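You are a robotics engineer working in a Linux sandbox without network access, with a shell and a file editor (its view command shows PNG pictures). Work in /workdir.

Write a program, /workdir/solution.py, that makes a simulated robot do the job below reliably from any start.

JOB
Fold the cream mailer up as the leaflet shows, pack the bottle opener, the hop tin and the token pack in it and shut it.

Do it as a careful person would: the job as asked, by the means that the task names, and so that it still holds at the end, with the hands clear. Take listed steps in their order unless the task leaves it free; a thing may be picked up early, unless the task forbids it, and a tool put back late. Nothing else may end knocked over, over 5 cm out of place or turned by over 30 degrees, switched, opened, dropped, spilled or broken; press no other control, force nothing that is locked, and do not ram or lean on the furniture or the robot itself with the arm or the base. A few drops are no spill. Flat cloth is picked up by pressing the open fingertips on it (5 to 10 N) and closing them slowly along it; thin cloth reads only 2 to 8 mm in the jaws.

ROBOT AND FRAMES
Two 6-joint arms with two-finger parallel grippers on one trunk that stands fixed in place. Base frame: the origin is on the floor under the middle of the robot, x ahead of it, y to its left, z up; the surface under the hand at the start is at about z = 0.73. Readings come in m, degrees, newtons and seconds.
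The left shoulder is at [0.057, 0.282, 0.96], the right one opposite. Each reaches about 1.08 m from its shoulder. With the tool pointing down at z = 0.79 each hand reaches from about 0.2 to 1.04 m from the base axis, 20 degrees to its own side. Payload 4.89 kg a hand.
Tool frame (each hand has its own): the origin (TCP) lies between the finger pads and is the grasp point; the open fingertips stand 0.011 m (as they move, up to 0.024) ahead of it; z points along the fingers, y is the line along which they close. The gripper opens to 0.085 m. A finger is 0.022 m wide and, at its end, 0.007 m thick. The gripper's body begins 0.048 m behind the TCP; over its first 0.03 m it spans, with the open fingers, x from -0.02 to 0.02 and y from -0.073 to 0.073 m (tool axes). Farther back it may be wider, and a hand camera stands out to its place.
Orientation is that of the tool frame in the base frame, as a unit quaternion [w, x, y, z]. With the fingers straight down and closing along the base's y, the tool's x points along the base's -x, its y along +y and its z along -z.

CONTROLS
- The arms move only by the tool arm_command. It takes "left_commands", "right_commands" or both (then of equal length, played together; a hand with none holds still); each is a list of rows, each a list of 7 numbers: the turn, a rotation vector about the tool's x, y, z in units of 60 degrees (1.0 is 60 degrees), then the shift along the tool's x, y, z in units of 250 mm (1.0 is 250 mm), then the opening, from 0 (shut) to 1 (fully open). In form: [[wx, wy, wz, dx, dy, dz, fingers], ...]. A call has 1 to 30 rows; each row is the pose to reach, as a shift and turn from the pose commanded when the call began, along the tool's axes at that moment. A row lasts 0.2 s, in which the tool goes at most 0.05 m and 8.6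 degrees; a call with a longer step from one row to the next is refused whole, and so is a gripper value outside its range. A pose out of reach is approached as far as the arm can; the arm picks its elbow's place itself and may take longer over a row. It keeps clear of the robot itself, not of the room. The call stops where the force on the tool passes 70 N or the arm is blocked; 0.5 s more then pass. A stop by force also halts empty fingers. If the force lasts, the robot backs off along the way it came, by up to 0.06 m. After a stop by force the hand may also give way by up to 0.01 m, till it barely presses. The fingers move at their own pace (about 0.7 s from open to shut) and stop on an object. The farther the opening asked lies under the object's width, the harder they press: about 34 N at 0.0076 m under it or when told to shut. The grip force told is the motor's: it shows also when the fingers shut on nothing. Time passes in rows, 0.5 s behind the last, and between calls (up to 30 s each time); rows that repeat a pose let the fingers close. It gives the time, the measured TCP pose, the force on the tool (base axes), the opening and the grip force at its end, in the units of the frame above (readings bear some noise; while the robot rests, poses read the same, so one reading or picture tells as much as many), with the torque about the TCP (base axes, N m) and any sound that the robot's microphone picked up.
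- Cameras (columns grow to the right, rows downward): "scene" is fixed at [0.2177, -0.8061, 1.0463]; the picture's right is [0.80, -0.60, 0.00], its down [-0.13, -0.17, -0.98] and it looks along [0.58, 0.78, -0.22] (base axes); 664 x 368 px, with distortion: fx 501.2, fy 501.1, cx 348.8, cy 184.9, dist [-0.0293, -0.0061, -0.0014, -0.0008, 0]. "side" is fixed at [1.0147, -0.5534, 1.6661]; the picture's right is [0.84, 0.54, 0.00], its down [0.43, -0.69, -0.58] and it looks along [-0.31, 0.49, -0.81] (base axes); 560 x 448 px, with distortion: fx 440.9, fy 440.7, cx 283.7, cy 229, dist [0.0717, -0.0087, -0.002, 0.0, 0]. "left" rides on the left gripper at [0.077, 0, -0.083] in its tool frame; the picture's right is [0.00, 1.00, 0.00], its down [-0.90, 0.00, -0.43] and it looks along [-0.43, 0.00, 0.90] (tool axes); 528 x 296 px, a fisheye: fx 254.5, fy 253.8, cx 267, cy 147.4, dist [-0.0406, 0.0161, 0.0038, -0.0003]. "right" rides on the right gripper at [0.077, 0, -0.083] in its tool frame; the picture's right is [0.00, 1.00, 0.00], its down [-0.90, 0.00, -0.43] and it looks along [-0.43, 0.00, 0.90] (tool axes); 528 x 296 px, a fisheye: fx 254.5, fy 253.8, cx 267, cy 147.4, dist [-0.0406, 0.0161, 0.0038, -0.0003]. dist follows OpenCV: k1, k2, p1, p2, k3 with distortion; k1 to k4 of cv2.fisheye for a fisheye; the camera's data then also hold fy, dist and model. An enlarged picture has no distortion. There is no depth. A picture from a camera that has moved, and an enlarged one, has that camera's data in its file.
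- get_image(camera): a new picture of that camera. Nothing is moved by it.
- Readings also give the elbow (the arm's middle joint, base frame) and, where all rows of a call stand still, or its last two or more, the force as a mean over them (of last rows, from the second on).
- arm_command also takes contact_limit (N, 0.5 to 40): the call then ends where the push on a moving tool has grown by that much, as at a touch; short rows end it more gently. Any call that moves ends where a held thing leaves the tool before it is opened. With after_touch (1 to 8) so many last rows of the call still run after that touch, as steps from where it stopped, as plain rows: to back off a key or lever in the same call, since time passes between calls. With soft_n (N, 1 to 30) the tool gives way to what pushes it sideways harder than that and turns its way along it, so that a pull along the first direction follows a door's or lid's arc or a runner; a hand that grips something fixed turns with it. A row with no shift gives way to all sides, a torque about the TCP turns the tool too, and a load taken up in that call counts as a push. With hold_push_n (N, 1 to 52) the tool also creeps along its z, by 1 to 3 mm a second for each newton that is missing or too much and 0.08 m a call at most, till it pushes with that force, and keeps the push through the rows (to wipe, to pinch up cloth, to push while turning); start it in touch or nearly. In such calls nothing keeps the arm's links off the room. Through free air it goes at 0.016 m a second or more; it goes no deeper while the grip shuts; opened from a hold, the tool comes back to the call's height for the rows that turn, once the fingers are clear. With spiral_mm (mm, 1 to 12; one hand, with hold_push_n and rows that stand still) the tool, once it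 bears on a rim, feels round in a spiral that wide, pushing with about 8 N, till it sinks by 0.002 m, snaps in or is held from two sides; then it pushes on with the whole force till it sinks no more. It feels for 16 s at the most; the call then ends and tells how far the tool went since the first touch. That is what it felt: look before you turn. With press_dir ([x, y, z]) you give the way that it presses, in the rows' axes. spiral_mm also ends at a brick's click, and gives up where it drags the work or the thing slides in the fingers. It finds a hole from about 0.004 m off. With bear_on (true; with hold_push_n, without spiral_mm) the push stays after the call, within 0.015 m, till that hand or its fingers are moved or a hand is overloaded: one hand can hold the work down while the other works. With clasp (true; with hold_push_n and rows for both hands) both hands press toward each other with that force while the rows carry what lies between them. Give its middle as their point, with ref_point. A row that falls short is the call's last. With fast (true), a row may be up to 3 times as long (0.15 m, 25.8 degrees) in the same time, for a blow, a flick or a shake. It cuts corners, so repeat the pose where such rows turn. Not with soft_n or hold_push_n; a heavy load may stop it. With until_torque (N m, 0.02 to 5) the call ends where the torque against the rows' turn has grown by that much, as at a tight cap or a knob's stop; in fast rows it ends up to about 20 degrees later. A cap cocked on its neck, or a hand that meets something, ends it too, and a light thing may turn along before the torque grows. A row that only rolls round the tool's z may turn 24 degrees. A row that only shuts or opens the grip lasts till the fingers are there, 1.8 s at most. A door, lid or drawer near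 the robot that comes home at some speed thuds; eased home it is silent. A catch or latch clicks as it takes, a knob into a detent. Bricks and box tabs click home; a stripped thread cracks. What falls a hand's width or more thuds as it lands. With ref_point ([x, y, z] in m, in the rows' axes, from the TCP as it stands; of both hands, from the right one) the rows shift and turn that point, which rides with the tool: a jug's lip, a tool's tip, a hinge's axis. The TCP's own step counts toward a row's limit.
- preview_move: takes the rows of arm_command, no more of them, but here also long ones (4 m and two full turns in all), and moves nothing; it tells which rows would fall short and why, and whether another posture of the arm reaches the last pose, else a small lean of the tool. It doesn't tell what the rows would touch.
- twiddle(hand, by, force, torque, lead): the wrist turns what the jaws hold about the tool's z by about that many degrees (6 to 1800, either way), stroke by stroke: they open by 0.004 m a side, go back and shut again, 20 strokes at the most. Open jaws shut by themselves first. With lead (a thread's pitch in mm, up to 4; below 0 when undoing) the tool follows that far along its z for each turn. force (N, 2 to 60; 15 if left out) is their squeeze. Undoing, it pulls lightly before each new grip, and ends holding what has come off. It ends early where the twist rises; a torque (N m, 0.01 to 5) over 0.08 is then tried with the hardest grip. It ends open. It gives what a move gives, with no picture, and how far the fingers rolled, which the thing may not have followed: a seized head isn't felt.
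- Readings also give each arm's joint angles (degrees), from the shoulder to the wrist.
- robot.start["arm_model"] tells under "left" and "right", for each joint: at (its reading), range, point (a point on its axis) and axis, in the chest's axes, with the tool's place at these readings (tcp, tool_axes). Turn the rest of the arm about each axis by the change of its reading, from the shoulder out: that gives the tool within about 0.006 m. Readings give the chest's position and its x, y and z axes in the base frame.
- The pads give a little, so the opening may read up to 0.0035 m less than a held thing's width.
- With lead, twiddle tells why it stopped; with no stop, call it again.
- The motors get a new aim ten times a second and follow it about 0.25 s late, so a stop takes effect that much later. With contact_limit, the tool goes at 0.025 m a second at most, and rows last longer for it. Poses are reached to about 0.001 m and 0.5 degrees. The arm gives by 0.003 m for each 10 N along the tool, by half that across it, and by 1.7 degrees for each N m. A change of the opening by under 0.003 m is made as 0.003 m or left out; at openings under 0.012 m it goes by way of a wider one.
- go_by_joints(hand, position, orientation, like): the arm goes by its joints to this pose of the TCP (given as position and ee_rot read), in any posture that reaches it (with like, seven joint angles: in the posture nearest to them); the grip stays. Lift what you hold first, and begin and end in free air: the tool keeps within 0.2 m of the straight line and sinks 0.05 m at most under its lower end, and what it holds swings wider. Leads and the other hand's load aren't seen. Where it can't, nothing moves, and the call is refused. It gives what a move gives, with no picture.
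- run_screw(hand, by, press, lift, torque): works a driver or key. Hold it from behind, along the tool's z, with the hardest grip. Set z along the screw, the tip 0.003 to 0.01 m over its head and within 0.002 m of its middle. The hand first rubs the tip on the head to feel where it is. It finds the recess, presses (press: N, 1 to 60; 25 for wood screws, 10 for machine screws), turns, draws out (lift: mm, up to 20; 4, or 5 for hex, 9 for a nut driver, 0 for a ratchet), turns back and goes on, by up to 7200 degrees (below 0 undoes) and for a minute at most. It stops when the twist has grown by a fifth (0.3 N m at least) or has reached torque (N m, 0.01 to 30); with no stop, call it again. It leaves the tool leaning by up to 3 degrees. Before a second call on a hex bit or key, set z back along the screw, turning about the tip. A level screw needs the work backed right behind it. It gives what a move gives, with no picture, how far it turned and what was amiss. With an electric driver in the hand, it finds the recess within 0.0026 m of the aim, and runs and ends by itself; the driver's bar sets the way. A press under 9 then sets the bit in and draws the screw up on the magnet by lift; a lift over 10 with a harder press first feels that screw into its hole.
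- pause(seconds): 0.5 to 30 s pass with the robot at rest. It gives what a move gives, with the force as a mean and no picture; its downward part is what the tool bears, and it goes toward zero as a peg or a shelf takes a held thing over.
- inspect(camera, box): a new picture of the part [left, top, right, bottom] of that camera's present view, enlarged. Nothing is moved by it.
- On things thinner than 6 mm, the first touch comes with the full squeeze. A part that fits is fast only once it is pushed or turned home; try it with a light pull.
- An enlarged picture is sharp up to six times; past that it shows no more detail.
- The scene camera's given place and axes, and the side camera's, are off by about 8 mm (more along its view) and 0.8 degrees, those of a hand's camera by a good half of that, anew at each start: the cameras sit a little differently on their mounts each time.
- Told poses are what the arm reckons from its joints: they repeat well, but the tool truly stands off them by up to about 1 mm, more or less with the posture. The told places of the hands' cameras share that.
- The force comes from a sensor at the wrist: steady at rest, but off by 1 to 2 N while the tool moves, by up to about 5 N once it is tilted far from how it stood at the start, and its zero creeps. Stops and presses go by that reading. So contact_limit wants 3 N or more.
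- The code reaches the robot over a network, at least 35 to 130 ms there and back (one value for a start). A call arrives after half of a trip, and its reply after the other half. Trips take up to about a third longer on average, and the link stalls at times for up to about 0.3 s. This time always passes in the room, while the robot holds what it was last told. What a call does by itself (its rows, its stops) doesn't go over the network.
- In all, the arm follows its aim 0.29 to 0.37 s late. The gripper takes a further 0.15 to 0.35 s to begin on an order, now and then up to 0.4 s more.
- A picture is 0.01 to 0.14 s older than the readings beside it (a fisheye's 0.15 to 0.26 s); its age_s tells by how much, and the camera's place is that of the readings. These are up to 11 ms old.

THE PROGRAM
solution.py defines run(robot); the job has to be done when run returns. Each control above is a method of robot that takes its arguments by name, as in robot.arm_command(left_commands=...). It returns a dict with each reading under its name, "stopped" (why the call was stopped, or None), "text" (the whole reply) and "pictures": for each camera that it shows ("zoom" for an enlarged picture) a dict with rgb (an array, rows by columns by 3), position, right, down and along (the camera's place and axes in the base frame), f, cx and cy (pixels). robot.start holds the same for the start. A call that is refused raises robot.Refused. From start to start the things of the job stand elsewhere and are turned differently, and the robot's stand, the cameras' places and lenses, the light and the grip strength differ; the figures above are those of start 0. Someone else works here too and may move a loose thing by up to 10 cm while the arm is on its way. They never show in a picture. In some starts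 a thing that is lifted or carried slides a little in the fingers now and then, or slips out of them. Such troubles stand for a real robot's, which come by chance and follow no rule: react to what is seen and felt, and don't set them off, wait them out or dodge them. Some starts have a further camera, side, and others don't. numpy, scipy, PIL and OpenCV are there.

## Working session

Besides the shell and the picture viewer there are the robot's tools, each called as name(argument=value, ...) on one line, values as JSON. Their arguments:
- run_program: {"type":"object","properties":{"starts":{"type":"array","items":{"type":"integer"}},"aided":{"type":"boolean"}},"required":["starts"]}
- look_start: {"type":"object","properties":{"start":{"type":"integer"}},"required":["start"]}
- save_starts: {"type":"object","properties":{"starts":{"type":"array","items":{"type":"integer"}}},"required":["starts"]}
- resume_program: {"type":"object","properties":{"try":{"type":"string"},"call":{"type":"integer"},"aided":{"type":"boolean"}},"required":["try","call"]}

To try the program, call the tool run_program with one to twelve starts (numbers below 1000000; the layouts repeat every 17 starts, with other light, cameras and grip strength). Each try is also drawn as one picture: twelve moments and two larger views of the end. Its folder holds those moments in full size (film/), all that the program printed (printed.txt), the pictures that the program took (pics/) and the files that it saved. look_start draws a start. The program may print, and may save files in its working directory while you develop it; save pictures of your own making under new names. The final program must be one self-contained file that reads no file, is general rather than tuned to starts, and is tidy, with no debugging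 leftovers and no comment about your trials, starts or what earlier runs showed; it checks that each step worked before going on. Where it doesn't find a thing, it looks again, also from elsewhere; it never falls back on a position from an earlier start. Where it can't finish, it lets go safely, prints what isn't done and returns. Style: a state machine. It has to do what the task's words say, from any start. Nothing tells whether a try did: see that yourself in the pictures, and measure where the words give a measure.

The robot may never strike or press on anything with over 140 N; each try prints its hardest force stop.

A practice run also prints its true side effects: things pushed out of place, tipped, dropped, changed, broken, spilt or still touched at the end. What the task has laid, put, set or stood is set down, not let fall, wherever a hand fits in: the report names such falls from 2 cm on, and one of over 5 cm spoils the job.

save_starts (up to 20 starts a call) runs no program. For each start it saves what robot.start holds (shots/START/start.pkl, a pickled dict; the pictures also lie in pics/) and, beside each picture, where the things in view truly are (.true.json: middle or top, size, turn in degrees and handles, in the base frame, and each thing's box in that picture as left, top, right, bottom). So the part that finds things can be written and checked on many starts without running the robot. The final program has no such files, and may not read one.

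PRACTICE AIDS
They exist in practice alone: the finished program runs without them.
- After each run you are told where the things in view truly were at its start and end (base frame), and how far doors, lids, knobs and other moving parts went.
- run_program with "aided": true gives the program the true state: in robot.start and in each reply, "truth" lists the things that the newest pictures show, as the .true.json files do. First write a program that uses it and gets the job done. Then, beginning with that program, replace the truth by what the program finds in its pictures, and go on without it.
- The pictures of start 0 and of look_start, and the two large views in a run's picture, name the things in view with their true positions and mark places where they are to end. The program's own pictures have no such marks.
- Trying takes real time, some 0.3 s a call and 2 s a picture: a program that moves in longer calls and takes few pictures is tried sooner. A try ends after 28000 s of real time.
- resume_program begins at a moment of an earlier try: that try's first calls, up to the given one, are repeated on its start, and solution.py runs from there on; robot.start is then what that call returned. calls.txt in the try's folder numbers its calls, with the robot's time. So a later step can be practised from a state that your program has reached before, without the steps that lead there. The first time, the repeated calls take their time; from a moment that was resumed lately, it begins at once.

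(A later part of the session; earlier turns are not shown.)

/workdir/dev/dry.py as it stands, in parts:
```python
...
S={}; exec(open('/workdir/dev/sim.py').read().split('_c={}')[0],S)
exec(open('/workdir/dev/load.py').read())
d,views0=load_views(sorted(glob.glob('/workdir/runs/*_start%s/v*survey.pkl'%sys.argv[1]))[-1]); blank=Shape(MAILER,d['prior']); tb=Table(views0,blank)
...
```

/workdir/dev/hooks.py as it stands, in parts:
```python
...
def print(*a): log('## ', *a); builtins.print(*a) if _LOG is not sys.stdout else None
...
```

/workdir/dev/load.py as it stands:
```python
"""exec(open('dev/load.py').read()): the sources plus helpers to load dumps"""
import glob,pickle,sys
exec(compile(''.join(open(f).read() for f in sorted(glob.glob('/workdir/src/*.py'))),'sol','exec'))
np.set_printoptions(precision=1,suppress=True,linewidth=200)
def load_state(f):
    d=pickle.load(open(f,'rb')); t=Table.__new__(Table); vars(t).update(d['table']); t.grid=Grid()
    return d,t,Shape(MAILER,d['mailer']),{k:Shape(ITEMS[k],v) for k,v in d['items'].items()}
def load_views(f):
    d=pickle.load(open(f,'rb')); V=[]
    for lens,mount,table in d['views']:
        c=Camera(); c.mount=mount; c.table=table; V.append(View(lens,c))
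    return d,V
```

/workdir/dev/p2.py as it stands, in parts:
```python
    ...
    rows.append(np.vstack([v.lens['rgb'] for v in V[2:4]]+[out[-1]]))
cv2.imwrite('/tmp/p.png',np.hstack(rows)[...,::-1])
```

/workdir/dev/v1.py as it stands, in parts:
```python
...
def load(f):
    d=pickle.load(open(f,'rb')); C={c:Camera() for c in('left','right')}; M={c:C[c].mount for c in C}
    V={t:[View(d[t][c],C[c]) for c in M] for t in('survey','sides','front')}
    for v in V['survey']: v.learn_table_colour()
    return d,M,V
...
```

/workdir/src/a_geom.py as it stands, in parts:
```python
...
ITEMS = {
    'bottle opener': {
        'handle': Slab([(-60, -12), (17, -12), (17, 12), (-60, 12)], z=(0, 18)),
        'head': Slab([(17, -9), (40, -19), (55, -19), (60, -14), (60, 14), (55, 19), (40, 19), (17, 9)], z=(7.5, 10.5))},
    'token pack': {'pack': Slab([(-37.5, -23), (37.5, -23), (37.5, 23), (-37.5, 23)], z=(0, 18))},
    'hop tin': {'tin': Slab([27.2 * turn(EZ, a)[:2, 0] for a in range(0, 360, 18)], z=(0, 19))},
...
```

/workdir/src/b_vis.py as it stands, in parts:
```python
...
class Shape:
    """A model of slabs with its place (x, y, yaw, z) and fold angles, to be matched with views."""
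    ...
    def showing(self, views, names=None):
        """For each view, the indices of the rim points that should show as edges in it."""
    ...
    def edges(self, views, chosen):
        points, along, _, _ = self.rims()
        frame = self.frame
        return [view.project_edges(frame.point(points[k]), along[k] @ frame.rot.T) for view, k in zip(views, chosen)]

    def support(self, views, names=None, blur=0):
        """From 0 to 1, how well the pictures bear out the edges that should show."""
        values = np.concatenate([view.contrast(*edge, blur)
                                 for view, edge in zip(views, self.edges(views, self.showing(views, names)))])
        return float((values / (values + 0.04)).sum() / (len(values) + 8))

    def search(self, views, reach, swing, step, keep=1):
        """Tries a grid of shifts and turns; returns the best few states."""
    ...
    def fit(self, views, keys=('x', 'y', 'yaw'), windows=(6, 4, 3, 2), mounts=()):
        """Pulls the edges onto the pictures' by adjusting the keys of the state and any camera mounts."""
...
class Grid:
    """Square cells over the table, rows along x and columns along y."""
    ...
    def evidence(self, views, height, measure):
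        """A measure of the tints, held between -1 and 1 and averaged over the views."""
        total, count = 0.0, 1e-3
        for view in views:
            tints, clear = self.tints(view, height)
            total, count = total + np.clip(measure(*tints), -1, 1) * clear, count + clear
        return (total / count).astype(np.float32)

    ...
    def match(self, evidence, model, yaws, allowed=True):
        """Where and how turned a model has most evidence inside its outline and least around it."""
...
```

run_program(starts=[187,189,191,192,193,194,196,198], aided=true)

```text
start 187: the program ran to its end; ended at 443 s after 254 calls; force stops 0; side effects: none; picture: runs/030_start187/film.png
truly, at the start (base frame, m): cream mailer middle [0.806, -0.091, 0.731], turned 43.0 degrees; bottle opener middle [0.862, 0.229, 0.739], turned -94.0 degrees; cream mailer inside top [0.803, -0.088, 0.733], turned 43.0 degrees; hop tin middle [0.66, 0.359, 0.739], turned -175.0 degrees; token pack middle [0.735, -0.421, 0.739], turned 179.0 degrees; cream mailer left inner wall middle [0.656, -0.229, 0.731], turned to 0.0 degrees (shut 90.0, open 0.0); cream mailer left wall top middle [0.681, -0.206, 0.731], turned to 0.0 degrees (shut 90.0, open 0.0); cream mailer left front ear middle [0.774, -0.245, 0.731], turned to -0.0 degrees (shut 90.0, open 0.0); cream mailer left outer wall middle [0.707, -0.183, 0.731], turned to 0.0 degrees (shut 90.0, open 0.0); cream mailer tuck flap middle [0.622, 0.109, 0.731], turned to -0.0 degrees (shut 90.0, open 0.0); cream mailer left back ear middle [0.65, -0.11, 0.731], turned to 0.0 degrees (shut 90.0, open 0.0); cream mailer front wall middle [0.869, -0.16, 0.731], turned to 0.0 degrees (shut 90.0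, open 0.0); cream mailer lid middle [0.681, 0.045, 0.731], turned to -0.0 degrees (shut 90.0, open 0.0); cream mailer left lid wing middle [0.596, -0.033, 0.731], turned to 0.0 degrees (shut 90.0, open 0.0); cream mailer right lid wing middle [0.766, 0.123, 0.731], turned to 0.0 degrees (shut 90.0, open 0.0); cream mailer back wall middle [0.743, -0.023, 0.731], turned to -0.0 degrees (shut 90.0, open 0.0)
truly, at the end (base frame, m): cream mailer middle [0.619, -0.083, 0.731], turned -90.0 degrees; bottle opener middle [0.657, -0.082, 0.742], turned -90.0 degrees; cream mailer inside top [0.623, -0.083, 0.733], turned -90.0 degrees; hop tin middle [0.66, 0.359, 0.739], turned -175.0 degrees; token pack middle [0.735, -0.421, 0.739], turned 179.0 degrees; cream mailer right lid wing middle [0.682, -0.199, 0.855], turned to 0.0 degrees (shut 90.0, open 0.0); cream mailer left lid wing middle [0.681, 0.032, 0.855], turned to 0.7 degrees (shut 90.0, open 0.0); cream mailer right wall top middle [0.619, -0.184, 0.794], turned to 92.7 degrees (shut 90.0, open 0.0); cream mailer tuck flap middle [0.682, -0.083, 0.942], turned to 0.4 degrees (shut 90.0, open 0.0); cream mailer left wall top middle [0.619, 0.017, 0.795], turned to 85.3 degrees (shut 90.0, open 0.0); cream mailer right front ear middle [0.584, -0.184, 0.762], turned to 89.5 degrees (shut 90.0, open 0.0); cream mailer left front ear middle [0.584, 0.017, 0.762], turned to 89.5 degrees (shut 90.0, open 0.0); cream mailer right outer wall middle [0.619, -0.187, 0.763], turned to 89.6 degrees (shut 90.0, open 0.0); cream mailer right inner wall middle [0.619, -0.18, 0.763], turned to 86.7 degrees (shut 90.0, open 0.0); cream mailer left outer wall middle [0.619, 0.02, 0.763], turned to 89.6 degrees (shut 90.0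, open 0.0); cream mailer left inner wall middle [0.619, 0.013, 0.764], turned to 94.1 degrees (shut 90.0, open 0.0)
truly, parts that move: cream mailer left inner wall turns from 90 (shut) to 0 (open) degrees: 0 at the start, 0 to 109.8 on the way, 94.1 at the end; cream mailer left wall top turns from 90 (shut) to 0 (open) degrees: 0 at the start, -0.8 to 99.2 on the way, 85.3 at the end; cream mailer left front ear turns from 90 (shut) to 0 (open) degrees: -0 at the start, -12.3 to 140.4 on the way, 89.5 at the end; cream mailer left outer wall turns from 90 (shut) to 0 (open) degrees: 0 at the start, 0 to 90.4 on the way, 89.6 at the end; cream mailer tuck flap turns from 90 (shut) to 0 (open) degrees: -0 at the start, -0 to 0.4 on the way, 0.4 at the end; cream mailer left back ear turns from 90 (shut) to 0 (open) degrees: 0 at the start, -50.3 to 146.5 on the way, 89.5 at the end; cream mailer front wall turns from 90 (shut) to 0 (open) degrees: 0 at the start, 0 to 140.8 on the way, 89.1 at the end; cream mailer lid turns from 90 (shut) to 0 (open) degrees: -0 at the start, -0 to 7.8 on the way, 0.4 at the end
pack ['token pack']: it is no longer there
pack ['token pack']: it is no longer there
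pack ['token pack']: it is no longer there
pack ['token pack']: it is no longer there
Not done: packing the token pack, packing the hop tin, shutting the lid

start 189: the program ran to its end; ended at 581 s after 304 calls; force stops 0; side effects: none; picture: runs/030_start189/film.png
truly, at the start (base frame, m): cream mailer middle [0.74, 0.153, 0.731], turned 63.0 degrees; bottle opener middle [0.65, 0.462, 0.739], turned -67.0 degrees; cream mailer inside top [0.736, 0.155, 0.733], turned 63.0 degrees; hop tin middle [0.837, 0.443, 0.739], turned -170.0 degrees; token pack middle [0.97, -0.199, 0.739], turned -109.0 degrees; cream mailer right lid wing middle [0.626, 0.339, 0.731], turned to 0.0 degrees (shut 90.0, open 0.0); cream mailer left inner wall middle [0.649, -0.03, 0.731], turned to 0.0 degrees (shut 90.0, open 0.0); cream mailer left wall top middle [0.664, 0.001, 0.731], turned to 0.0 degrees (shut 90.0, open 0.0); cream mailer tuck flap middle [0.496, 0.275, 0.731], turned to -0.0 degrees (shut 90.0, open 0.0); cream mailer left back ear middle [0.601, 0.08, 0.731], turned to 0.0 degrees (shut 90.0, open 0.0); cream mailer left outer wall middle [0.68, 0.032, 0.731], turned to 0.0 degrees (shut 90.0, open 0.0); cream mailer lid middle [0.575, 0.235, 0.731], turned to -0.0 degrees (shut 90.0, open 0.0); cream mailer right back ear middle [0.715, 0.308, 0.731], turned to 0.0 degrees (shut 90.0, open 0.0); cream mailer left lid wing middle [0.523, 0.133, 0.731], turned to 0.0 degrees (shut 90.0, open 0.0); cream mailer left front ear middle [0.765, -0.002, 0.731], turned to -0.0 degrees (shut 90.0, open 0.0); cream mailer back wall middle [0.657, 0.195, 0.731], turned to -0.0 degrees (shut 90.0, open 0.0)
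truly, at the end (base frame, m): cream mailer middle [0.664, -0.018, 0.731], turned -89.0 degrees; bottle opener middle [0.704, -0.017, 0.742], turned -89.0 degrees; cream mailer inside top [0.668, -0.018, 0.733], turned -89.0 degrees; hop tin middle [0.649, 0.019, 0.742], turned -169.0 degrees; token pack middle [0.645, -0.064, 0.742], turned -90.0 degrees; cream mailer left wall top middle [0.662, 0.082, 0.795], turned to 83.0 degrees (shut 90.0, open 0.0); cream mailer right wall top middle [0.666, -0.118, 0.795], turned to 86.5 degrees (shut 90.0, open 0.0); cream mailer right front ear middle [0.632, -0.119, 0.762], turned to 89.5 degrees (shut 90.0, open 0.0); cream mailer left front ear middle [0.628, 0.081, 0.762], turned to 89.5 degrees (shut 90.0, open 0.0); cream mailer left lid wing middle [0.662, 0.073, 0.769], turned to 91.1 degrees (shut 90.0, open 0.0); cream mailer right lid wing middle [0.666, -0.109, 0.769], turned to 93.3 degrees (shut 90.0, open 0.0); cream mailer left outer wall middle [0.662, 0.085, 0.763], turned to 89.6 degrees (shut 90.0, open 0.0); cream mailer right outer wall middle [0.666, -0.122, 0.763], turned to 89.6 degrees (shut 90.0, open 0.0); cream mailer left inner wall middle [0.662, 0.078, 0.764], turned to 96.3 degrees (shut 90.0, open 0.0); cream mailer right inner wall middle [0.666, -0.115, 0.764], turned to 92.8 degrees (shut 90.0, open 0.0); cream mailer left back ear middle [0.695, 0.083, 0.761], turned to 89.6 degrees (shut 90.0, open 0.0)
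truly, parts that move: cream mailer right lid wing turns from 90 (shut) to 0 (open) degrees: 0 at the start, 0 to 165.1 on the way, 93.3 at the end; cream mailer left inner wall turns from 90 (shut) to 0 (open) degrees: 0 at the start, 0 to 106.4 on the way, 96.3 at the end; cream mailer left wall top turns from 90 (shut) to 0 (open) degrees: 0 at the start, -0.7 to 98.6 on the way, 83 at the end; cream mailer tuck flap turns from 90 (shut) to 0 (open) degrees: -0 at the start, -0 to 116.4 on the way, 88.6 at the end; cream mailer left back ear turns from 90 (shut) to 0 (open) degrees: 0 at the start, -42.2 to 146.1 on the way, 89.6 at the end; cream mailer left outer wall turns from 90 (shut) to 0 (open) degrees: 0 at the start, -0.1 to 90.4 on the way, 89.6 at the end; cream mailer lid turns from 90 (shut) to 0 (open) degrees: -0 at the start, -5.3 to 91 on the way, 91 at the end; cream mailer right back ear turns from 90 (shut) to 0 (open) degrees: 0 at the start, -42.2 to 144 on the way, 89.5 at the end
The mailer is folded, packed and shut.

start 191: the program ran to its end; ended at 587 s after 309 calls; force stops 0; side effects: none; picture: runs/030_start191/film.png
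truly, at the start (base frame, m): cream mailer middle [0.79, 0.267, 0.731], turned 152.0 degrees; bottle opener middle [0.807, 0.57, 0.739], turned -4.0 degrees; cream mailer inside top [0.788, 0.263, 0.733], turned 152.0 degrees; hop tin middle [0.845, 0.477, 0.739], turned 173.0 degrees; token pack middle [0.887, -0.203, 0.739], turned 37.0 degrees; cream mailer tuck flap middle [0.664, 0.025, 0.731], turned to -0.0 degrees (shut 90.0, open 0.0); cream mailer right lid wing middle [0.601, 0.156, 0.731], turned to 0.0 degrees (shut 90.0, open 0.0); cream mailer lid middle [0.704, 0.103, 0.731], turned to -0.0 degrees (shut 90.0, open 0.0); cream mailer left lid wing middle [0.806, 0.049, 0.731], turned to 0.0 degrees (shut 90.0, open 0.0); cream mailer right front ear middle [0.719, 0.407, 0.731], turned to -0.0 degrees (shut 90.0, open 0.0); cream mailer right inner wall middle [0.609, 0.361, 0.731], turned to 0.0 degrees (shut 90.0, open 0.0); cream mailer right wall top middle [0.639, 0.345, 0.731], turned to 0.0 degrees (shut 90.0, open 0.0); cream mailer back wall middle [0.746, 0.184, 0.731], turned to -0.0 degrees (shut 90.0, open 0.0); cream mailer right back ear middle [0.634, 0.244, 0.731], turned to 0.0 degrees (shut 90.0, open 0.0); cream mailer right outer wall middle [0.67, 0.329, 0.731], turned to 0.0 degrees (shut 90.0, open 0.0); cream mailer left back ear middle [0.86, 0.126, 0.731], turned to 0.0 degrees (shut 90.0, open 0.0)
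truly, at the end (base frame, m): cream mailer middle [0.66, 0.002, 0.731], turned -88.0 degrees; bottle opener middle [0.699, 0.005, 0.742], turned -88.0 degrees; hop tin middle [0.64, 0.035, 0.742], turned 174.0 degrees; token pack middle [0.639, -0.048, 0.742], turned 91.0 degrees; cream mailer left wall top middle [0.656, 0.102, 0.795], turned to 83.5 degrees (shut 90.0, open 0.0); cream mailer right wall top middle [0.664, -0.098, 0.795], turned to 84.6 degrees (shut 90.0, open 0.0); cream mailer left front ear middle [0.622, 0.101, 0.762], turned to 89.5 degrees (shut 90.0, open 0.0); cream mailer right front ear middle [0.629, -0.099, 0.762], turned to 89.5 degrees (shut 90.0, open 0.0); cream mailer left lid wing middle [0.657, 0.093, 0.769], turned to 92.1 degrees (shut 90.0, open 0.0); cream mailer left outer wall middle [0.656, 0.106, 0.763], turned to 89.6 degrees (shut 90.0, open 0.0); cream mailer right lid wing middle [0.664, -0.089, 0.769], turned to 91.5 degrees (shut 90.0, open 0.0); cream mailer left inner wall middle [0.656, 0.098, 0.764], turned to 95.8 degrees (shut 90.0, open 0.0); cream mailer right outer wall middle [0.664, -0.101, 0.763], turned to 89.6 degrees (shut 90.0, open 0.0); cream mailer right inner wall middle [0.664, -0.094, 0.764], turned to 94.8 degrees (shut 90.0, open 0.0); cream mailer left back ear middle [0.689, 0.103, 0.761], turned to 89.6 degrees (shut 90.0, open 0.0); cream mailer right back ear middle [0.697, -0.097, 0.761], turned to 89.6 degrees (shut 90.0, open 0.0)
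truly, parts that move: cream mailer tuck flap turns from 90 (shut) to 0 (open) degrees: -0 at the start, -0 to 117.1 on the way, 88.6 at the end; cream mailer right lid wing turns from 90 (shut) to 0 (open) degrees: 0 at the start, 0 to 162.2 on the way, 91.5 at the end; cream mailer lid turns from 90 (shut) to 0 (open) degrees: -0 at the start, -5.3 to 91 on the way, 91 at the end; cream mailer left lid wing turns from 90 (shut) to 0 (open) degrees: 0 at the start, 0 to 162.8 on the way, 92.1 at the end; cream mailer right front ear turns from 90 (shut) to 0 (open) degrees: -0 at the start, -11.9 to 145.8 on the way, 89.5 at the end; cream mailer right inner wall turns from 90 (shut) to 0 (open) degrees: 0 at the start, 0 to 109.2 on the way, 94.8 at the end; cream mailer right wall top turns from 90 (shut) to 0 (open) degrees: 0 at the start, -0.2 to 99.5 on the way, 84.6 at the end; cream mailer back wall turns from 90 (shut) to 0 (open) degrees: -0 at the start, -0.4 to 153.4 on the way, 91.2 at the end
The mailer is folded, packed and shut.

start 192: the program ran to its end; ended at 555 s after 284 calls; force stops 0; side effects: none; picture: runs/030_start192/film.png
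truly, at the start (base frame, m): cream mailer middle [0.607, -0.006, 0.731], turned -107.0 degrees; bottle opener middle [0.546, 0.314, 0.739], turned -37.0 degrees; cream mailer inside top [0.611, -0.007, 0.733], turned -107.0 degrees; hop tin middle [0.664, 0.386, 0.739], turned 82.0 degrees; token pack middle [0.641, -0.401, 0.739], turned -175.0 degrees; cream mailer right inner wall middle [0.548, -0.202, 0.731], turned to 0.0 degrees (shut 90.0, open 0.0); cream mailer right wall top middle [0.558, -0.169, 0.731], turned to 0.0 degrees (shut 90.0, open 0.0); cream mailer right back ear middle [0.658, -0.155, 0.731], turned to 0.0 degrees (shut 90.0, open 0.0); cream mailer right outer wall middle [0.568, -0.136, 0.731], turned to 0.0 degrees (shut 90.0, open 0.0); cream mailer right lid wing middle [0.751, -0.17, 0.731], turned to 0.0 degrees (shut 90.0, open 0.0); cream mailer left inner wall middle [0.666, 0.189, 0.731], turned to 0.0 degrees (shut 90.0, open 0.0); cream mailer right front ear middle [0.482, -0.102, 0.731], turned to -0.0 degrees (shut 90.0, open 0.0); cream mailer left wall top middle [0.656, 0.156, 0.731], turned to 0.0 degrees (shut 90.0, open 0.0); cream mailer back wall middle [0.696, -0.033, 0.731], turned to -0.0 degrees (shut 90.0, open 0.0); cream mailer left front ear middle [0.556, 0.142, 0.731], turned to -0.0 degrees (shut 90.0, open 0.0); cream mailer lid middle [0.783, -0.06, 0.731], turned to -0.0 degrees (shut 90.0, open 0.0)
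truly, at the end (base frame, m): cream mailer middle [0.561, -0.035, 0.731], turned -88.0 degrees; bottle opener middle [0.6, -0.032, 0.742], turned -89.0 degrees; cream mailer inside top [0.565, -0.034, 0.733], turned -88.0 degrees; hop tin middle [0.544, -0.001, 0.742], turned 83.0 degrees; token pack middle [0.543, -0.083, 0.742], turned -89.0 degrees; cream mailer left wall top middle [0.558, 0.066, 0.795], turned to 88.1 degrees (shut 90.0, open 0.0); cream mailer right wall top middle [0.564, -0.135, 0.795], turned to 87.8 degrees (shut 90.0, open 0.0); cream mailer left front ear middle [0.523, 0.064, 0.762], turned to 89.5 degrees (shut 90.0, open 0.0); cream mailer right front ear middle [0.53, -0.136, 0.762], turned to 89.5 degrees (shut 90.0, open 0.0); cream mailer left lid wing middle [0.558, 0.056, 0.769], turned to 93.8 degrees (shut 90.0, open 0.0); cream mailer left outer wall middle [0.558, 0.069, 0.763], turned to 89.6 degrees (shut 90.0, open 0.0); cream mailer right lid wing middle [0.564, -0.126, 0.769], turned to 91.1 degrees (shut 90.0, open 0.0); cream mailer left inner wall middle [0.558, 0.062, 0.764], turned to 91.3 degrees (shut 90.0, open 0.0); cream mailer right outer wall middle [0.564, -0.138, 0.763], turned to 89.6 degrees (shut 90.0, open 0.0); cream mailer right inner wall middle [0.564, -0.131, 0.764], turned to 91.6 degrees (shut 90.0, open 0.0); cream mailer left back ear middle [0.591, 0.067, 0.761], turned to 89.6 degrees (shut 90.0, open 0.0)
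truly, parts that move: cream mailer right inner wall turns from 90 (shut) to 0 (open) degrees: 0 at the start, 0 to 105 on the way, 91.6 at the end; cream mailer right wall top turns from 90 (shut) to 0 (open) degrees: 0 at the start, 0 to 99.5 on the way, 87.8 at the end; cream mailer right back ear turns from 90 (shut) to 0 (open) degrees: 0 at the start, -51.1 to 142.8 on the way, 89.5 at the end; cream mailer right outer wall turns from 90 (shut) to 0 (open) degrees: 0 at the start, 0 to 90.4 on the way, 89.6 at the end; cream mailer right lid wing turns from 90 (shut) to 0 (open) degrees: 0 at the start, 0 to 160.2 on the way, 91.1 at the end; cream mailer left inner wall turns from 90 (shut) to 0 (open) degrees: 0 at the start, 0 to 109.3 on the way, 91.3 at the end; cream mailer right front ear turns from 90 (shut) to 0 (open) degrees: -0 at the start, -10.1 to 142.7 on the way, 89.5 at the end; cream mailer left wall top turns from 90 (shut) to 0 (open) degrees: 0 at the start, 0 to 99.5 on the way, 88.1 at the end
The mailer is folded, packed and shut.

start 193: the program ran to its end; ended at 605 s after 328 calls; force stops 0; side effects: none; picture: runs/030_start193/film.png
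truly, at the start (base frame, m): cream mailer middle [0.656, -0.008, 0.731], turned -102.0 degrees; bottle opener middle [0.634, 0.326, 0.739], turned -9.0 degrees; cream mailer inside top [0.66, -0.009, 0.733], turned -102.0 degrees; hop tin middle [0.783, 0.359, 0.739], turned -113.0 degrees; token pack middle [0.737, -0.275, 0.739], turned -65.0 degrees; cream mailer right front ear middle [0.539, -0.112, 0.731], turned to -0.0 degrees (shut 90.0, open 0.0); cream mailer right inner wall middle [0.612, -0.207, 0.731], turned to 0.0 degrees (shut 90.0, open 0.0); cream mailer right wall top middle [0.619, -0.174, 0.731], turned to 0.0 degrees (shut 90.0, open 0.0); cream mailer right outer wall middle [0.626, -0.14, 0.731], turned to 0.0 degrees (shut 90.0, open 0.0); cream mailer right back ear middle [0.718, -0.152, 0.731], turned to 0.0 degrees (shut 90.0, open 0.0); cream mailer front wall middle [0.565, 0.012, 0.731], turned to 0.0 degrees (shut 90.0, open 0.0); cream mailer left inner wall middle [0.7, 0.191, 0.731], turned to 0.0 degrees (shut 90.0, open 0.0); cream mailer back wall middle [0.747, -0.028, 0.731], turned to -0.0 degrees (shut 90.0, open 0.0); cream mailer left wall top middle [0.692, 0.158, 0.731], turned to 0.0 degrees (shut 90.0, open 0.0); cream mailer right lid wing middle [0.812, -0.161, 0.731], turned to 0.0 degrees (shut 90.0, open 0.0); leaflet middle [0.95, 0.337, 0.863], turned -92.0 degrees
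truly, at the end (base frame, m): cream mailer middle [0.558, -0.003, 0.731], turned -90.0 degrees; bottle opener middle [0.595, -0.002, 0.742], turned -90.0 degrees; cream mailer inside top [0.562, -0.003, 0.733], turned -90.0 degrees; hop tin middle [0.543, 0.031, 0.742], turned -114.0 degrees; token pack middle [0.539, -0.052, 0.742], turned -90.0 degrees; cream mailer right wall top middle [0.558, -0.103, 0.795], turned to 87.1 degrees (shut 90.0, open 0.0); cream mailer left wall top middle [0.557, 0.097, 0.795], turned to 87.2 degrees (shut 90.0, open 0.0); cream mailer right front ear middle [0.524, -0.104, 0.762], turned to 89.5 degrees (shut 90.0, open 0.0); cream mailer left front ear middle [0.522, 0.097, 0.762], turned to 89.5 degrees (shut 90.0, open 0.0); cream mailer right lid wing middle [0.559, -0.095, 0.769], turned to 90.9 degrees (shut 90.0, open 0.0); cream mailer left lid wing middle [0.557, 0.088, 0.769], turned to 91.3 degrees (shut 90.0, open 0.0); cream mailer right outer wall middle [0.558, -0.107, 0.763], turned to 89.6 degrees (shut 90.0, open 0.0); cream mailer left outer wall middle [0.557, 0.1, 0.763], turned to 89.6 degrees (shut 90.0, open 0.0); cream mailer right inner wall middle [0.558, -0.1, 0.764], turned to 92.2 degrees (shut 90.0, open 0.0); cream mailer left inner wall middle [0.557, 0.093, 0.764], turned to 92.1 degrees (shut 90.0, open 0.0); cream mailer right back ear middle [0.592, -0.103, 0.761], turned to 89.6 degrees (shut 90.0, open 0.0)
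truly, parts that move: cream mailer right front ear turns from 90 (shut) to 0 (open) degrees: -0 at the start, -12.9 to 143.4 on the way, 89.5 at the end; cream mailer right inner wall turns from 90 (shut) to 0 (open) degrees: 0 at the start, -0.1 to 109.9 on the way, 92.2 at the end; cream mailer right wall top turns from 90 (shut) to 0 (open) degrees: 0 at the start, 0 to 99.5 on the way, 87.1 at the end; cream mailer right outer wall turns from 90 (shut) to 0 (open) degrees: 0 at the start, 0 to 90.4 on the way, 89.6 at the end; cream mailer right back ear turns from 90 (shut) to 0 (open) degrees: 0 at the start, -34.7 to 142.7 on the way, 89.6 at the end; cream mailer front wall turns from 90 (shut) to 0 (open) degrees: 0 at the start, 0 to 141 on the way, 89.2 at the end; cream mailer left inner wall turns from 90 (shut) to 0 (open) degrees: 0 at the start, 0 to 110 on the way, 92.1 at the end; cream mailer back wall turns from 90 (shut) to 0 (open) degrees: -0 at the start, -0.4 to 149.7 on the way, 91.1 at the end
The mailer is folded, packed and shut.

start 194: the program ran to its end; ended at 578 s after 309 calls; force stops 0; side effects: none; picture: runs/030_start194/film.png
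truly, at the start (base frame, m): cream mailer middle [0.687, 0.038, 0.731], turned -134.0 degrees; bottle opener middle [0.69, 0.38, 0.739], turned 91.0 degrees; cream mailer inside top [0.69, 0.035, 0.733], turned -134.0 degrees; hop tin middle [0.808, 0.316, 0.739], turned -44.0 degrees; token pack middle [0.67, -0.349, 0.739], turned -160.0 degrees; cream mailer left front ear middle [0.711, 0.193, 0.731], turned to -0.0 degrees (shut 90.0, open 0.0); cream mailer front wall middle [0.621, 0.103, 0.731], turned to 0.0 degrees (shut 90.0, open 0.0); cream mailer left wall top middle [0.806, 0.159, 0.731], turned to 0.0 degrees (shut 90.0, open 0.0); cream mailer left outer wall middle [0.782, 0.134, 0.731], turned to 0.0 degrees (shut 90.0, open 0.0); cream mailer left inner wall middle [0.83, 0.183, 0.731], turned to 0.0 degrees (shut 90.0, open 0.0); cream mailer right back ear middle [0.664, -0.118, 0.731], turned to 0.0 degrees (shut 90.0, open 0.0); cream mailer right lid wing middle [0.739, -0.175, 0.731], turned to 0.0 degrees (shut 90.0, open 0.0); cream mailer right inner wall middle [0.544, -0.108, 0.731], turned to 0.0 degrees (shut 90.0, open 0.0); cream mailer right wall top middle [0.568, -0.084, 0.731], turned to 0.0 degrees (shut 90.0, open 0.0); cream mailer right outer wall middle [0.593, -0.059, 0.731], turned to 0.0 degrees (shut 90.0, open 0.0); leaflet middle [0.997, 0.369, 0.863], turned -83.0 degrees
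truly, at the end (base frame, m): cream mailer middle [0.613, 0.006, 0.731], turned -89.0 degrees; bottle opener middle [0.653, 0.007, 0.742], turned -89.0 degrees; cream mailer inside top [0.617, 0.006, 0.733], turned -89.0 degrees; hop tin middle [0.596, 0.043, 0.742], turned -44.0 degrees; token pack middle [0.594, -0.04, 0.742], turned -90.0 degrees; cream mailer right wall top middle [0.614, -0.094, 0.795], turned to 89.4 degrees (shut 90.0, open 0.0); cream mailer left wall top middle [0.612, 0.106, 0.795], turned to 87.2 degrees (shut 90.0, open 0.0); cream mailer right front ear middle [0.58, -0.094, 0.762], turned to 89.5 degrees (shut 90.0, open 0.0); cream mailer left front ear middle [0.577, 0.106, 0.762], turned to 89.5 degrees (shut 90.0, open 0.0); cream mailer right lid wing middle [0.614, -0.085, 0.769], turned to 92.8 degrees (shut 90.0, open 0.0); cream mailer left lid wing middle [0.612, 0.098, 0.769], turned to 91.1 degrees (shut 90.0, open 0.0); cream mailer right outer wall middle [0.614, -0.097, 0.763], turned to 89.6 degrees (shut 90.0, open 0.0); cream mailer left outer wall middle [0.612, 0.11, 0.763], turned to 89.6 degrees (shut 90.0, open 0.0); cream mailer right inner wall middle [0.614, -0.09, 0.764], turned to 90.0 degrees (shut 90.0, open 0.0); cream mailer left inner wall middle [0.612, 0.102, 0.764], turned to 92.2 degrees (shut 90.0, open 0.0); cream mailer right back ear middle [0.647, -0.094, 0.761], turned to 89.6 degrees (shut 90.0, open 0.0)
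truly, parts that move: cream mailer left front ear turns from 90 (shut) to 0 (open) degrees: -0 at the start, -11.4 to 144.5 on the way, 89.5 at the end; cream mailer front wall turns from 90 (shut) to 0 (open) degrees: 0 at the start, -0.1 to 140.4 on the way, 89.2 at the end; cream mailer left wall top turns from 90 (shut) to 0 (open) degrees: 0 at the start, -0.3 to 99.4 on the way, 87.2 at the end; cream mailer left outer wall turns from 90 (shut) to 0 (open) degrees: 0 at the start, -0.2 to 90.4 on the way, 89.6 at the end; cream mailer left inner wall turns from 90 (shut) to 0 (open) degrees: 0 at the start, 0 to 105.7 on the way, 92.2 at the end; cream mailer right back ear turns from 90 (shut) to 0 (open) degrees: 0 at the start, -48.6 to 143.7 on the way, 89.6 at the end; cream mailer right lid wing turns from 90 (shut) to 0 (open) degrees: 0 at the start, 0 to 164 on the way, 92.8 at the end; cream mailer right inner wall turns from 90 (shut) to 0 (open) degrees: 0 at the start, 0 to 108.3 on the way, 90 at the end
The mailer is folded, packed and shut.

start 196: the program ran to its end; ended at 195 s after 101 calls; force stops 0; side effects: none; picture: runs/030_start196/film.png
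truly, at the start (base frame, m): cream mailer middle [0.646, -0.054, 0.731], turned 3.0 degrees; bottle opener middle [0.512, 0.429, 0.739], turned -170.0 degrees; cream mailer inside top [0.646, -0.05, 0.733], turned 3.0 degrees; hop tin middle [0.666, 0.356, 0.739], turned -137.0 degrees; token pack middle [0.504, -0.274, 0.739], turned 120.0 degrees; cream mailer front wall middle [0.651, -0.147, 0.731], turned to 0.0 degrees (shut 90.0, open 0.0); cream mailer right front ear middle [0.778, -0.139, 0.731], turned to -0.0 degrees (shut 90.0, open 0.0); cream mailer left front ear middle [0.524, -0.153, 0.731], turned to -0.0 degrees (shut 90.0, open 0.0); leaflet middle [0.857, 0.316, 0.863], turned -83.0 degrees; cream mailer right outer wall middle [0.781, -0.047, 0.731], turned to 0.0 degrees (shut 90.0, open 0.0); cream mailer left outer wall middle [0.511, -0.062, 0.731], turned to 0.0 degrees (shut 90.0, open 0.0); cream mailer right wall top middle [0.815, -0.045, 0.731], turned to 0.0 degrees (shut 90.0, open 0.0); cream mailer left wall top middle [0.476, -0.064, 0.731], turned to 0.0 degrees (shut 90.0, open 0.0); cream mailer right inner wall middle [0.85, -0.043, 0.731], turned to 0.0 degrees (shut 90.0, open 0.0); cream mailer tuck flap middle [0.631, 0.217, 0.731], turned to -0.0 degrees (shut 90.0, open 0.0); cream mailer left inner wall middle [0.442, -0.066, 0.731], turned to 0.0 degrees (shut 90.0, open 0.0)
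truly, at the end (base frame, m): cream mailer middle [0.52, -0.01, 0.731], turned -90.0 degrees; bottle opener middle [0.512, 0.429, 0.739], turned -170.0 degrees; cream mailer inside top [0.524, -0.01, 0.733], turned -90.0 degrees; hop tin middle [0.666, 0.356, 0.739], turned -137.0 degrees; token pack middle [0.659, -0.375, 0.739], turned 120.0 degrees; cream mailer left lid wing middle [0.594, 0.106, 0.855], turned to 0.9 degrees (shut 90.0, open 0.0); cream mailer right lid wing middle [0.594, -0.125, 0.855], turned to 0.0 degrees (shut 90.0, open 0.0); cream mailer tuck flap middle [0.603, -0.01, 0.941], turned to 0.0 degrees (shut 90.0, open 0.0); cream mailer left front ear middle [0.455, 0.118, 0.762], turned to -0.1 degrees (shut 90.0, open 0.0); cream mailer right front ear middle [0.455, -0.137, 0.762], turned to -0.5 degrees (shut 90.0, open 0.0); cream mailer lid middle [0.594, -0.01, 0.854], turned to 0.5 degrees (shut 90.0, open 0.0); cream mailer left wall top middle [0.52, 0.16, 0.732], turned to -0.0 degrees (shut 90.0, open 0.0); cream mailer right wall top middle [0.52, -0.18, 0.732], turned to 0.1 degrees (shut 90.0, open 0.0); cream mailer left outer wall middle [0.52, 0.125, 0.732], turned to 0.1 degrees (shut 90.0, open 0.0); cream mailer left inner wall middle [0.52, 0.194, 0.732], turned to 0.8 degrees (shut 90.0, open 0.0); cream mailer right outer wall middle [0.52, -0.145, 0.732], turned to 0.0 degrees (shut 90.0, open 0.0)
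truly, parts that move: cream mailer front wall turns from 90 (shut) to 0 (open) degrees: 0 at the start, 0 to 140.9 on the way, 83.9 at the end; cream mailer right front ear turns from 90 (shut) to 0 (open) degrees: -0 at the start, -12.7 to -0 on the way, -0.5 at the end; cream mailer left front ear turns from 90 (shut) to 0 (open) degrees: -0 at the start, -12.7 to -0 on the way, -0.1 at the end; cream mailer right outer wall turns from 90 (shut) to 0 (open) degrees: 0 at the start, 0 to 0.1 on the way, 0 at the end; cream mailer left outer wall turns from 90 (shut) to 0 (open) degrees: 0 at the start, -0.1 to 2 on the way, 0.1 at the end; cream mailer right wall top turns from 90 (shut) to 0 (open) degrees: 0 at the start, 0 to 0.2 on the way, 0.1 at the end; cream mailer left wall top turns from 90 (shut) to 0 (open) degrees: 0 at the start, 0 to 3.3 on the way, -0 at the end; cream mailer right inner wall turns from 90 (shut) to 0 (open) degrees: 0 at the start, -0.1 to 0 on the way, -0.1 at the end
fold_ears [-1]: a pose was out of reach
retreat: a pose was out of reach
fold_ears [-1]: a pose was out of reach
retreat: a pose was out of reach
fold_ears [-1]: a pose was out of reach
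retreat: a pose was out of reach
Not done: folding the mailer, packing the bottle opener, packing the token pack, packing the hop tin, shutting the lid

start 198: the program ran to its end; ended at 670 s after 340 calls; force stops 0; side effects: none; picture: runs/030_start198/film.png
truly, at the start (base frame, m): cream mailer middle [0.746, -0.173, 0.731], turned 16.0 degrees; bottle opener middle [0.715, 0.293, 0.739], turned 65.0 degrees; cream mailer inside top [0.745, -0.17, 0.733], turned 16.0 degrees; hop tin middle [0.54, 0.29, 0.739], turned 137.0 degrees; token pack middle [0.814, -0.467, 0.739], turned -158.0 degrees; cream mailer left inner wall middle [0.55, -0.231, 0.731], turned to 0.0 degrees (shut 90.0, open 0.0); cream mailer left wall top middle [0.583, -0.222, 0.731], turned to 0.0 degrees (shut 90.0, open 0.0); cream mailer left front ear middle [0.65, -0.298, 0.731], turned to -0.0 degrees (shut 90.0, open 0.0); cream mailer left outer wall middle [0.617, -0.212, 0.731], turned to 0.0 degrees (shut 90.0, open 0.0); cream mailer left back ear middle [0.598, -0.122, 0.731], turned to 0.0 degrees (shut 90.0, open 0.0); cream mailer tuck flap middle [0.669, 0.088, 0.731], turned to -0.0 degrees (shut 90.0, open 0.0); cream mailer front wall middle [0.772, -0.262, 0.731], turned to 0.0 degrees (shut 90.0, open 0.0); cream mailer left lid wing middle [0.583, -0.028, 0.731], turned to 0.0 degrees (shut 90.0, open 0.0); cream mailer lid middle [0.694, 0.003, 0.731], turned to -0.0 degrees (shut 90.0, open 0.0); cream mailer back wall middle [0.72, -0.084, 0.731], turned to -0.0 degrees (shut 90.0, open 0.0); cream mailer right lid wing middle [0.804, 0.037, 0.731], turned to 0.0 degrees (shut 90.0, open 0.0)
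truly, at the end (base frame, m): cream mailer middle [0.616, -0.003, 0.731], turned -89.0 degrees; bottle opener middle [0.654, -0.002, 0.742], turned -91.0 degrees; cream mailer inside top [0.62, -0.003, 0.733], turned -89.0 degrees; hop tin middle [0.599, 0.035, 0.742], turned 135.0 degrees; token pack middle [0.596, -0.049, 0.742], turned -90.0 degrees; cream mailer left wall top middle [0.615, 0.097, 0.795], turned to 89.1 degrees (shut 90.0, open 0.0); cream mailer right wall top middle [0.617, -0.103, 0.795], turned to 89.3 degrees (shut 90.0, open 0.0); cream mailer right front ear middle [0.582, -0.103, 0.762], turned to 89.5 degrees (shut 90.0, open 0.0); cream mailer left front ear middle [0.581, 0.097, 0.762], turned to 89.5 degrees (shut 90.0, open 0.0); cream mailer right lid wing middle [0.617, -0.094, 0.769], turned to 93.2 degrees (shut 90.0, open 0.0); cream mailer left lid wing middle [0.615, 0.086, 0.769], turned to 97.7 degrees (shut 90.0, open 0.0); cream mailer left outer wall middle [0.615, 0.101, 0.763], turned to 89.6 degrees (shut 90.0, open 0.0); cream mailer right outer wall middle [0.617, -0.106, 0.763], turned to 89.6 degrees (shut 90.0, open 0.0); cream mailer left inner wall middle [0.615, 0.093, 0.764], turned to 90.3 degrees (shut 90.0, open 0.0); cream mailer right inner wall middle [0.617, -0.099, 0.764], turned to 90.1 degrees (shut 90.0, open 0.0); cream mailer left back ear middle [0.648, 0.098, 0.761], turned to 89.6 degrees (shut 90.0, open 0.0)
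truly, parts that move: cream mailer left inner wall turns from 90 (shut) to 0 (open) degrees: 0 at the start, 0 to 106 on the way, 90.3 at the end; cream mailer left wall top turns from 90 (shut) to 0 (open) degrees: 0 at the start, -0.3 to 99.2 on the way, 89.1 at the end; cream mailer left front ear turns from 90 (shut) to 0 (open) degrees: -0 at the start, -10 to 143 on the way, 89.5 at the end; cream mailer left outer wall turns from 90 (shut) to 0 (open) degrees: 0 at the start, -0.1 to 90.4 on the way, 89.6 at the end; cream mailer left back ear turns from 90 (shut) to 0 (open) degrees: 0 at the start, -48.1 to 147.6 on the way, 89.6 at the end; cream mailer tuck flap turns from 90 (shut) to 0 (open) degrees: -0 at the start, -0 to 115.6 on the way, 88.6 at the end; cream mailer front wall turns from 90 (shut) to 0 (open) degrees: 0 at the start, 0 to 139.7 on the way, 89.2 at the end; cream mailer left lid wing turns from 90 (shut) to 0 (open) degrees: 0 at the start, 0 to 163.7 on the way, 97.7 at the end
The mailer is folded, packed and shut.
```

```bash
cd /workdir; grep -n "item\|===\|##" runs/030_start187/log.txt | tail -32 | cut -c1-200; echo; tail -42 runs/030_start196/log.txt | cut -c1-230
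```

```text
199:   item bottle opener err [ 0.2 -1.  -1.4] 0.63 [0.54, np.float64(0.38), np.float64(0.77)] [37.4 -1.4 12. ] yaw -90 tilt 0
200:=== 199 pack ('token pack',)
203:   item token pack None
204:##  pack ['token pack']: it is no longer there
208:   item bottle opener err [ 0.2 -0.7 -1.6] 0.65 [0.54, np.float64(0.38), np.float64(0.79)] [37.3 -1.2 12. ] yaw -89 tilt 0
209:   item token pack None
210:=== 206 search_for ('token pack',)
213:   item token pack err [-0.9  4.4  0.2] 0.66 [0.61]  
216:   item bottle opener err [ 0.3 -1.  -1.8] 0.64 [0.53, np.float64(0.39), np.float64(0.77)] [36.8 -1.4 12. ] yaw -89 tilt 0
217:=== 215 pack ('token pack',)
220:   item token pack None
221:##  pack ['token pack']: it is no longer there
225:   item bottle opener err [ 0.4 -0.9 -1.3] 0.64 [0.55, np.float64(0.39), np.float64(0.79)] [36.6 -1.2 12. ] yaw -89 tilt 0
226:   item token pack None
227:=== 222 search_for ('token pack',)
230:   item token pack err [-0.4  3.9  0.3] 0.69 [0.64]  
233:   item bottle opener err [ 0.5 -1.  -1.9] 0.63 [0.51, np.float64(0.38), np.float64(0.77)] [37.1 -1.3 12. ] yaw -89 tilt 0
234:=== 231 pack ('token pack',)
237:   item token pack None
238:##  pack ['token pack']: it is no longer there
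242:   item bottle opener err [ 0.3 -0.7 -1.2] 0.62 [0.57, np.float64(0.38), np.float64(0.79)] [37.7 -1.1 12. ] yaw -89 tilt 0
243:   item token pack None
244:=== 238 search_for ('token pack',)
247:   item token pack err [-0.3  3.9 -0.2] 0.75 [0.68]  
250:   item bottle opener err [ 0.5 -1.1 -1.7] 0.63 [0.54, np.float64(0.38), np.float64(0.76)] [37.5 -1.2 12. ] yaw -89 tilt 0
251:=== 247 pack ('token pack',)
254:   item token pack None
255:##  pack ['token pack']: it is no longer there
259:   item bottle opener err [ 0.4 -0.9 -1.8] 0.65 [0.53, np.float64(0.38), np.float64(0.78)] [38.  -1.4 12. ] yaw -89 tilt 0
260:   item token pack None
261:=== 254 search_for ('token pack',)
262:##  Not done: packing the token pack, packing the hop tin, shutting the lid

69 t143 look:1048 |  | 446,-11,2,1 t0 | L0,0,0 R-1,0,0 o0.0/0.0 
TRACK 0.58 (0.9s)  err 1.2 -0.9 -0.4 F=83+0 B=92-0 eBL=-25+1 eBR=-25+0
   item bottle opener err [-3.4 -6.2  1.6] 0.72 [0.69, 0.04, 0.49]  
=== 71 fold_ears (-1,)
72 t148 pinch:1239 |  | 446,-11,2,1 t0 | L0,0,0 R0,0,1 o41.5/0.0 
73 t149 pinch:1240 | B=90 | 447,-11,2,0 t0 | L0,0,0 R0,0,1 o2.9/0.0 
74 t151 slide_box:1248 | F=88 B=88 | 515,-11,2,0 t0 | L0,0,0 R0,0,0 o2.9/0.0 
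75 t153 fold_ears:1264 |  | 515,-11,2,0 t0 | L0,0,0 R-3,1,0 o2.9/0.0 
76 t154 fold_ears:1272 |  | 515,-11,2,0 t0 | L0,0,0 R-2,1,0 o2.9/0.0 row 3 (row 3: the arm would meet the robot's body; short by 0.028 m and 2.0 degrees)
##  fold_ears [-1]: a pose was out of reach
77 t156 retreat:1094 | F=84 | 515,-11,1,0 t0 | L0,0,0 R-3,1,0 o16.8/0.0 
78 t157 retreat:1103 |  | 515,-11,1,0 t0 | L0,0,0 R-3,1,0 o16.8/0.0 row 1 (row 1: the arm would meet the robot's body; short by 0.04 m and 0.0 degrees)
##  retreat: a pose was out of reach
79 t160 look:1048 |  | 515,-11,1,0 t0 | L0,0,0 R0,0,0 o0.0/0.0 
TRACK 0.56 (1.0s)  err 1.7 -0.6 -0.2 F=84-0 B=87+0 eFR=-0+2 eBR=-25+0
=== 81 fold_ears (-1,)
82 t165 pinch:1239 |  | 515,-11,1,0 t0 | L0,0,0 R0,0,0 o42.0/0.0 
83 t167 pinch:1240 | B=87 | 516,-11,2,0 t0 | L0,0,0 R0,0,0 o2.9/0.0 
84 t168 slide_box:1248 | F=88 | 517,-11,2,0 t0 | L0,0,0 R0,0,0 o2.9/0.0 
85 t170 fold_ears:1264 |  | 517,-11,2,0 t0 | L0,0,2 R-3,1,0 o2.9/0.0 
86 t172 fold_ears:1272 |  | 517,-11,2,0 t0 | L0,0,0 R-3,1,0 o2.9/0.0 row 3 (row 3: the arm would meet the robot's body; short by 0.021 m and 2.0 degrees)
##  fold_ears [-1]: a pose was out of reach
87 t173 retreat:1094 | F=84 B=85 | 516,-11,1,0 t0 | L0,0,0 R-2,1,0 o16.8/0.0 
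88 t174 retreat:1103 |  | 516,-11,1,0 t0 | L0,0,0 R-2,1,0 o16.8/0.0 row 1 (row 1: the arm would meet the robot's body; short by 0.04 m and 0.0 degrees)
##  retreat: a pose was out of reach
89 t177 look:1048 |  | 516,-11,1,0 t0 | L0,0,0 R-1,0,0 o0.0/0.0 
TRACK 0.56 (1.0s)  err 2.0 -0.0 0.1 F=84-0 B=85+0 eFR=-0+3 eBR=-25+1
=== 91 fold_ears (-1,)
92 t183 pinch:1239 |  | 516,-11,1,0 t0 | L0,0,0 R0,0,0 o42.4/0.0 
93 t185 pinch:1240 |  | 519,-11,2,0 t0 | L0,0,0 R0,0,0 o2.9/0.0 
94 t186 slide_box:1248 | F=88 | 520,-10,2,0 t0 | L0,0,0 R0,0,0 o2.9/0.0 
95 t188 fold_ears:1264 |  | 520,-10,2,0 t0 | L0,0,0 R-3,0,0 o2.9/0.0 
96 t189 fold_ears:1272 |  | 520,-10,2,0 t0 | L0,0,0 R-3,1,0 o2.9/0.0 row 3 (row 3: the arm would meet the robot's body; short by 0.017 m and 1.0 degrees)
##  fold_ears [-1]: a pose was out of reach
97 t191 retreat:1094 | F=84 | 520,-10,1,0 t0 | L0,0,0 R-3,0,0 o16.8/0.0 
98 t192 retreat:1103 |  | 520,-10,1,0 t0 | L0,0,0 R-2,1,0 o16.8/0.0 row 1 (row 1: the arm would meet the robot's body; short by 0.04 m and 0.0 degrees)
##  retreat: a pose was out of reach
99 t195 look:1048 |  | 520,-10,1,0 t0 | L0,0,0 R0,0,0 o0.0/0.0 
TRACK 0.57 (1.0s)  err 1.4 -0.1 0.1 F=84-0 B=84+0 eFR=-0+1 eBR=-25+1
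=== 101 fold_ears (-1,)
##  Not done: folding the mailer, packing the bottle opener, packing the token pack, packing the hop tin, shutting the lid
END F=84 B=84 lid=0 flap=0 eFL=-0 eBL=-25 oL=0 tL=-0 iL=1 wL=1 eFR=-0 eBR=-25 oR=0 tR=0 iR=-0 wR=0
```

```bash
cd /workdir; ls runs/030_start187/ | tr '\n' ' ' | cut -c1-1500; cat > dev/p3.py <<'EOF'
exec(open('/workdir/dev/load.py').read())
f=sorted(glob.glob('/workdir/runs/030_start187/v*item_pack.pkl'))[0]
d,V=load_views(f); low,cell,shape=d['grid']; g=Grid(low,low+np.array(shape)*cell-1,cell)
ev=g.evidence(V,16,like_pack); print(f,ev.max(),g.match(ev,ITEMS['token pack'],range(0,180,10)))
sc,st=g.match(ev,ITEMS['token pack'],range(0,180,10)); sh=Shape(ITEMS['token pack'],dict(st,z=0)); sh.state=sh.search(V,9,8,3)[0]; sh.fit(V,windows=(4,3,2)); print(sh.state,sh.support(V),d['T']['token pack']['centre'])
im=cv2.resize(V[0].lens['rgb'],None,fx=2,fy=2,interpolation=cv2.INTER_CUBIC)
for (px,n) in sh.edges(V,sh.showing(V)):
    for p in px: cv2.circle(im,tuple((p*2+.5).astype(int)),1,(0,255,255),-1)
cv2.imwrite('/tmp/p.png',im[...,::-1])
EOF
python3 dev/p3.py
```

```text
calls.txt film film.png log.txt pics printed.txt s012.pkl s024.pkl s036.pkl s048.pkl s061.pkl s071.pkl s093.pkl s109.pkl s125.pkl s151.pkl s176.pkl s192.pkl s199.pkl s206.pkl s215.pkl s222.pkl s231.pkl s238.pkl s247.pkl s254.pkl solution.py v009_survey.pkl v012_track.pkl v015_track.pkl v024_track.pkl v027_track.pkl v036_track.pkl v039_track.pkl v048_track.pkl v051_track.pkl v061_track.pkl v071_track.pkl v093_track.pkl v109_track.pkl v125_track.pkl v151_track.pkl v176_track.pkl v179_item_opener.pkl v192_item_opener.pkl v192_track.pkl v199_item_opener.pkl v199_track.pkl v202_item_pack.pkl v206_item_opener.pkl v206_item_pack.pkl v206_track.pkl v215_item_opener.pkl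 v215_track.pkl v218_item_pack.pkl v222_item_opener.pkl v222_item_pack.pkl v222_track.pkl v231_item_opener.pkl v231_track.pkl v234_item_pack.pkl v238_item_opener.pkl v238_item_pack.pkl v238_track.pkl v247_item_opener.pkl v247_track.pkl v250_item_pack.pkl v254_item_opener.pkl v254_item_pack.pkl v254_track.pkl 
/workdir/runs/030_start187/v202_item_pack.pkl 0.8821122 (0.24055323004722595, {'x': np.float64(734.0465580048203), 'y': np.float64(-345.5243316852692), 'yaw': 0.0})
{'x': np.float64(735.2581876511638), 'y': np.float64(-356.86680511707755), 'yaw': np.float64(0.6739482448664504), 'z': 0} 0.10146041003967796 [0.735, -0.421, 0.739]
```

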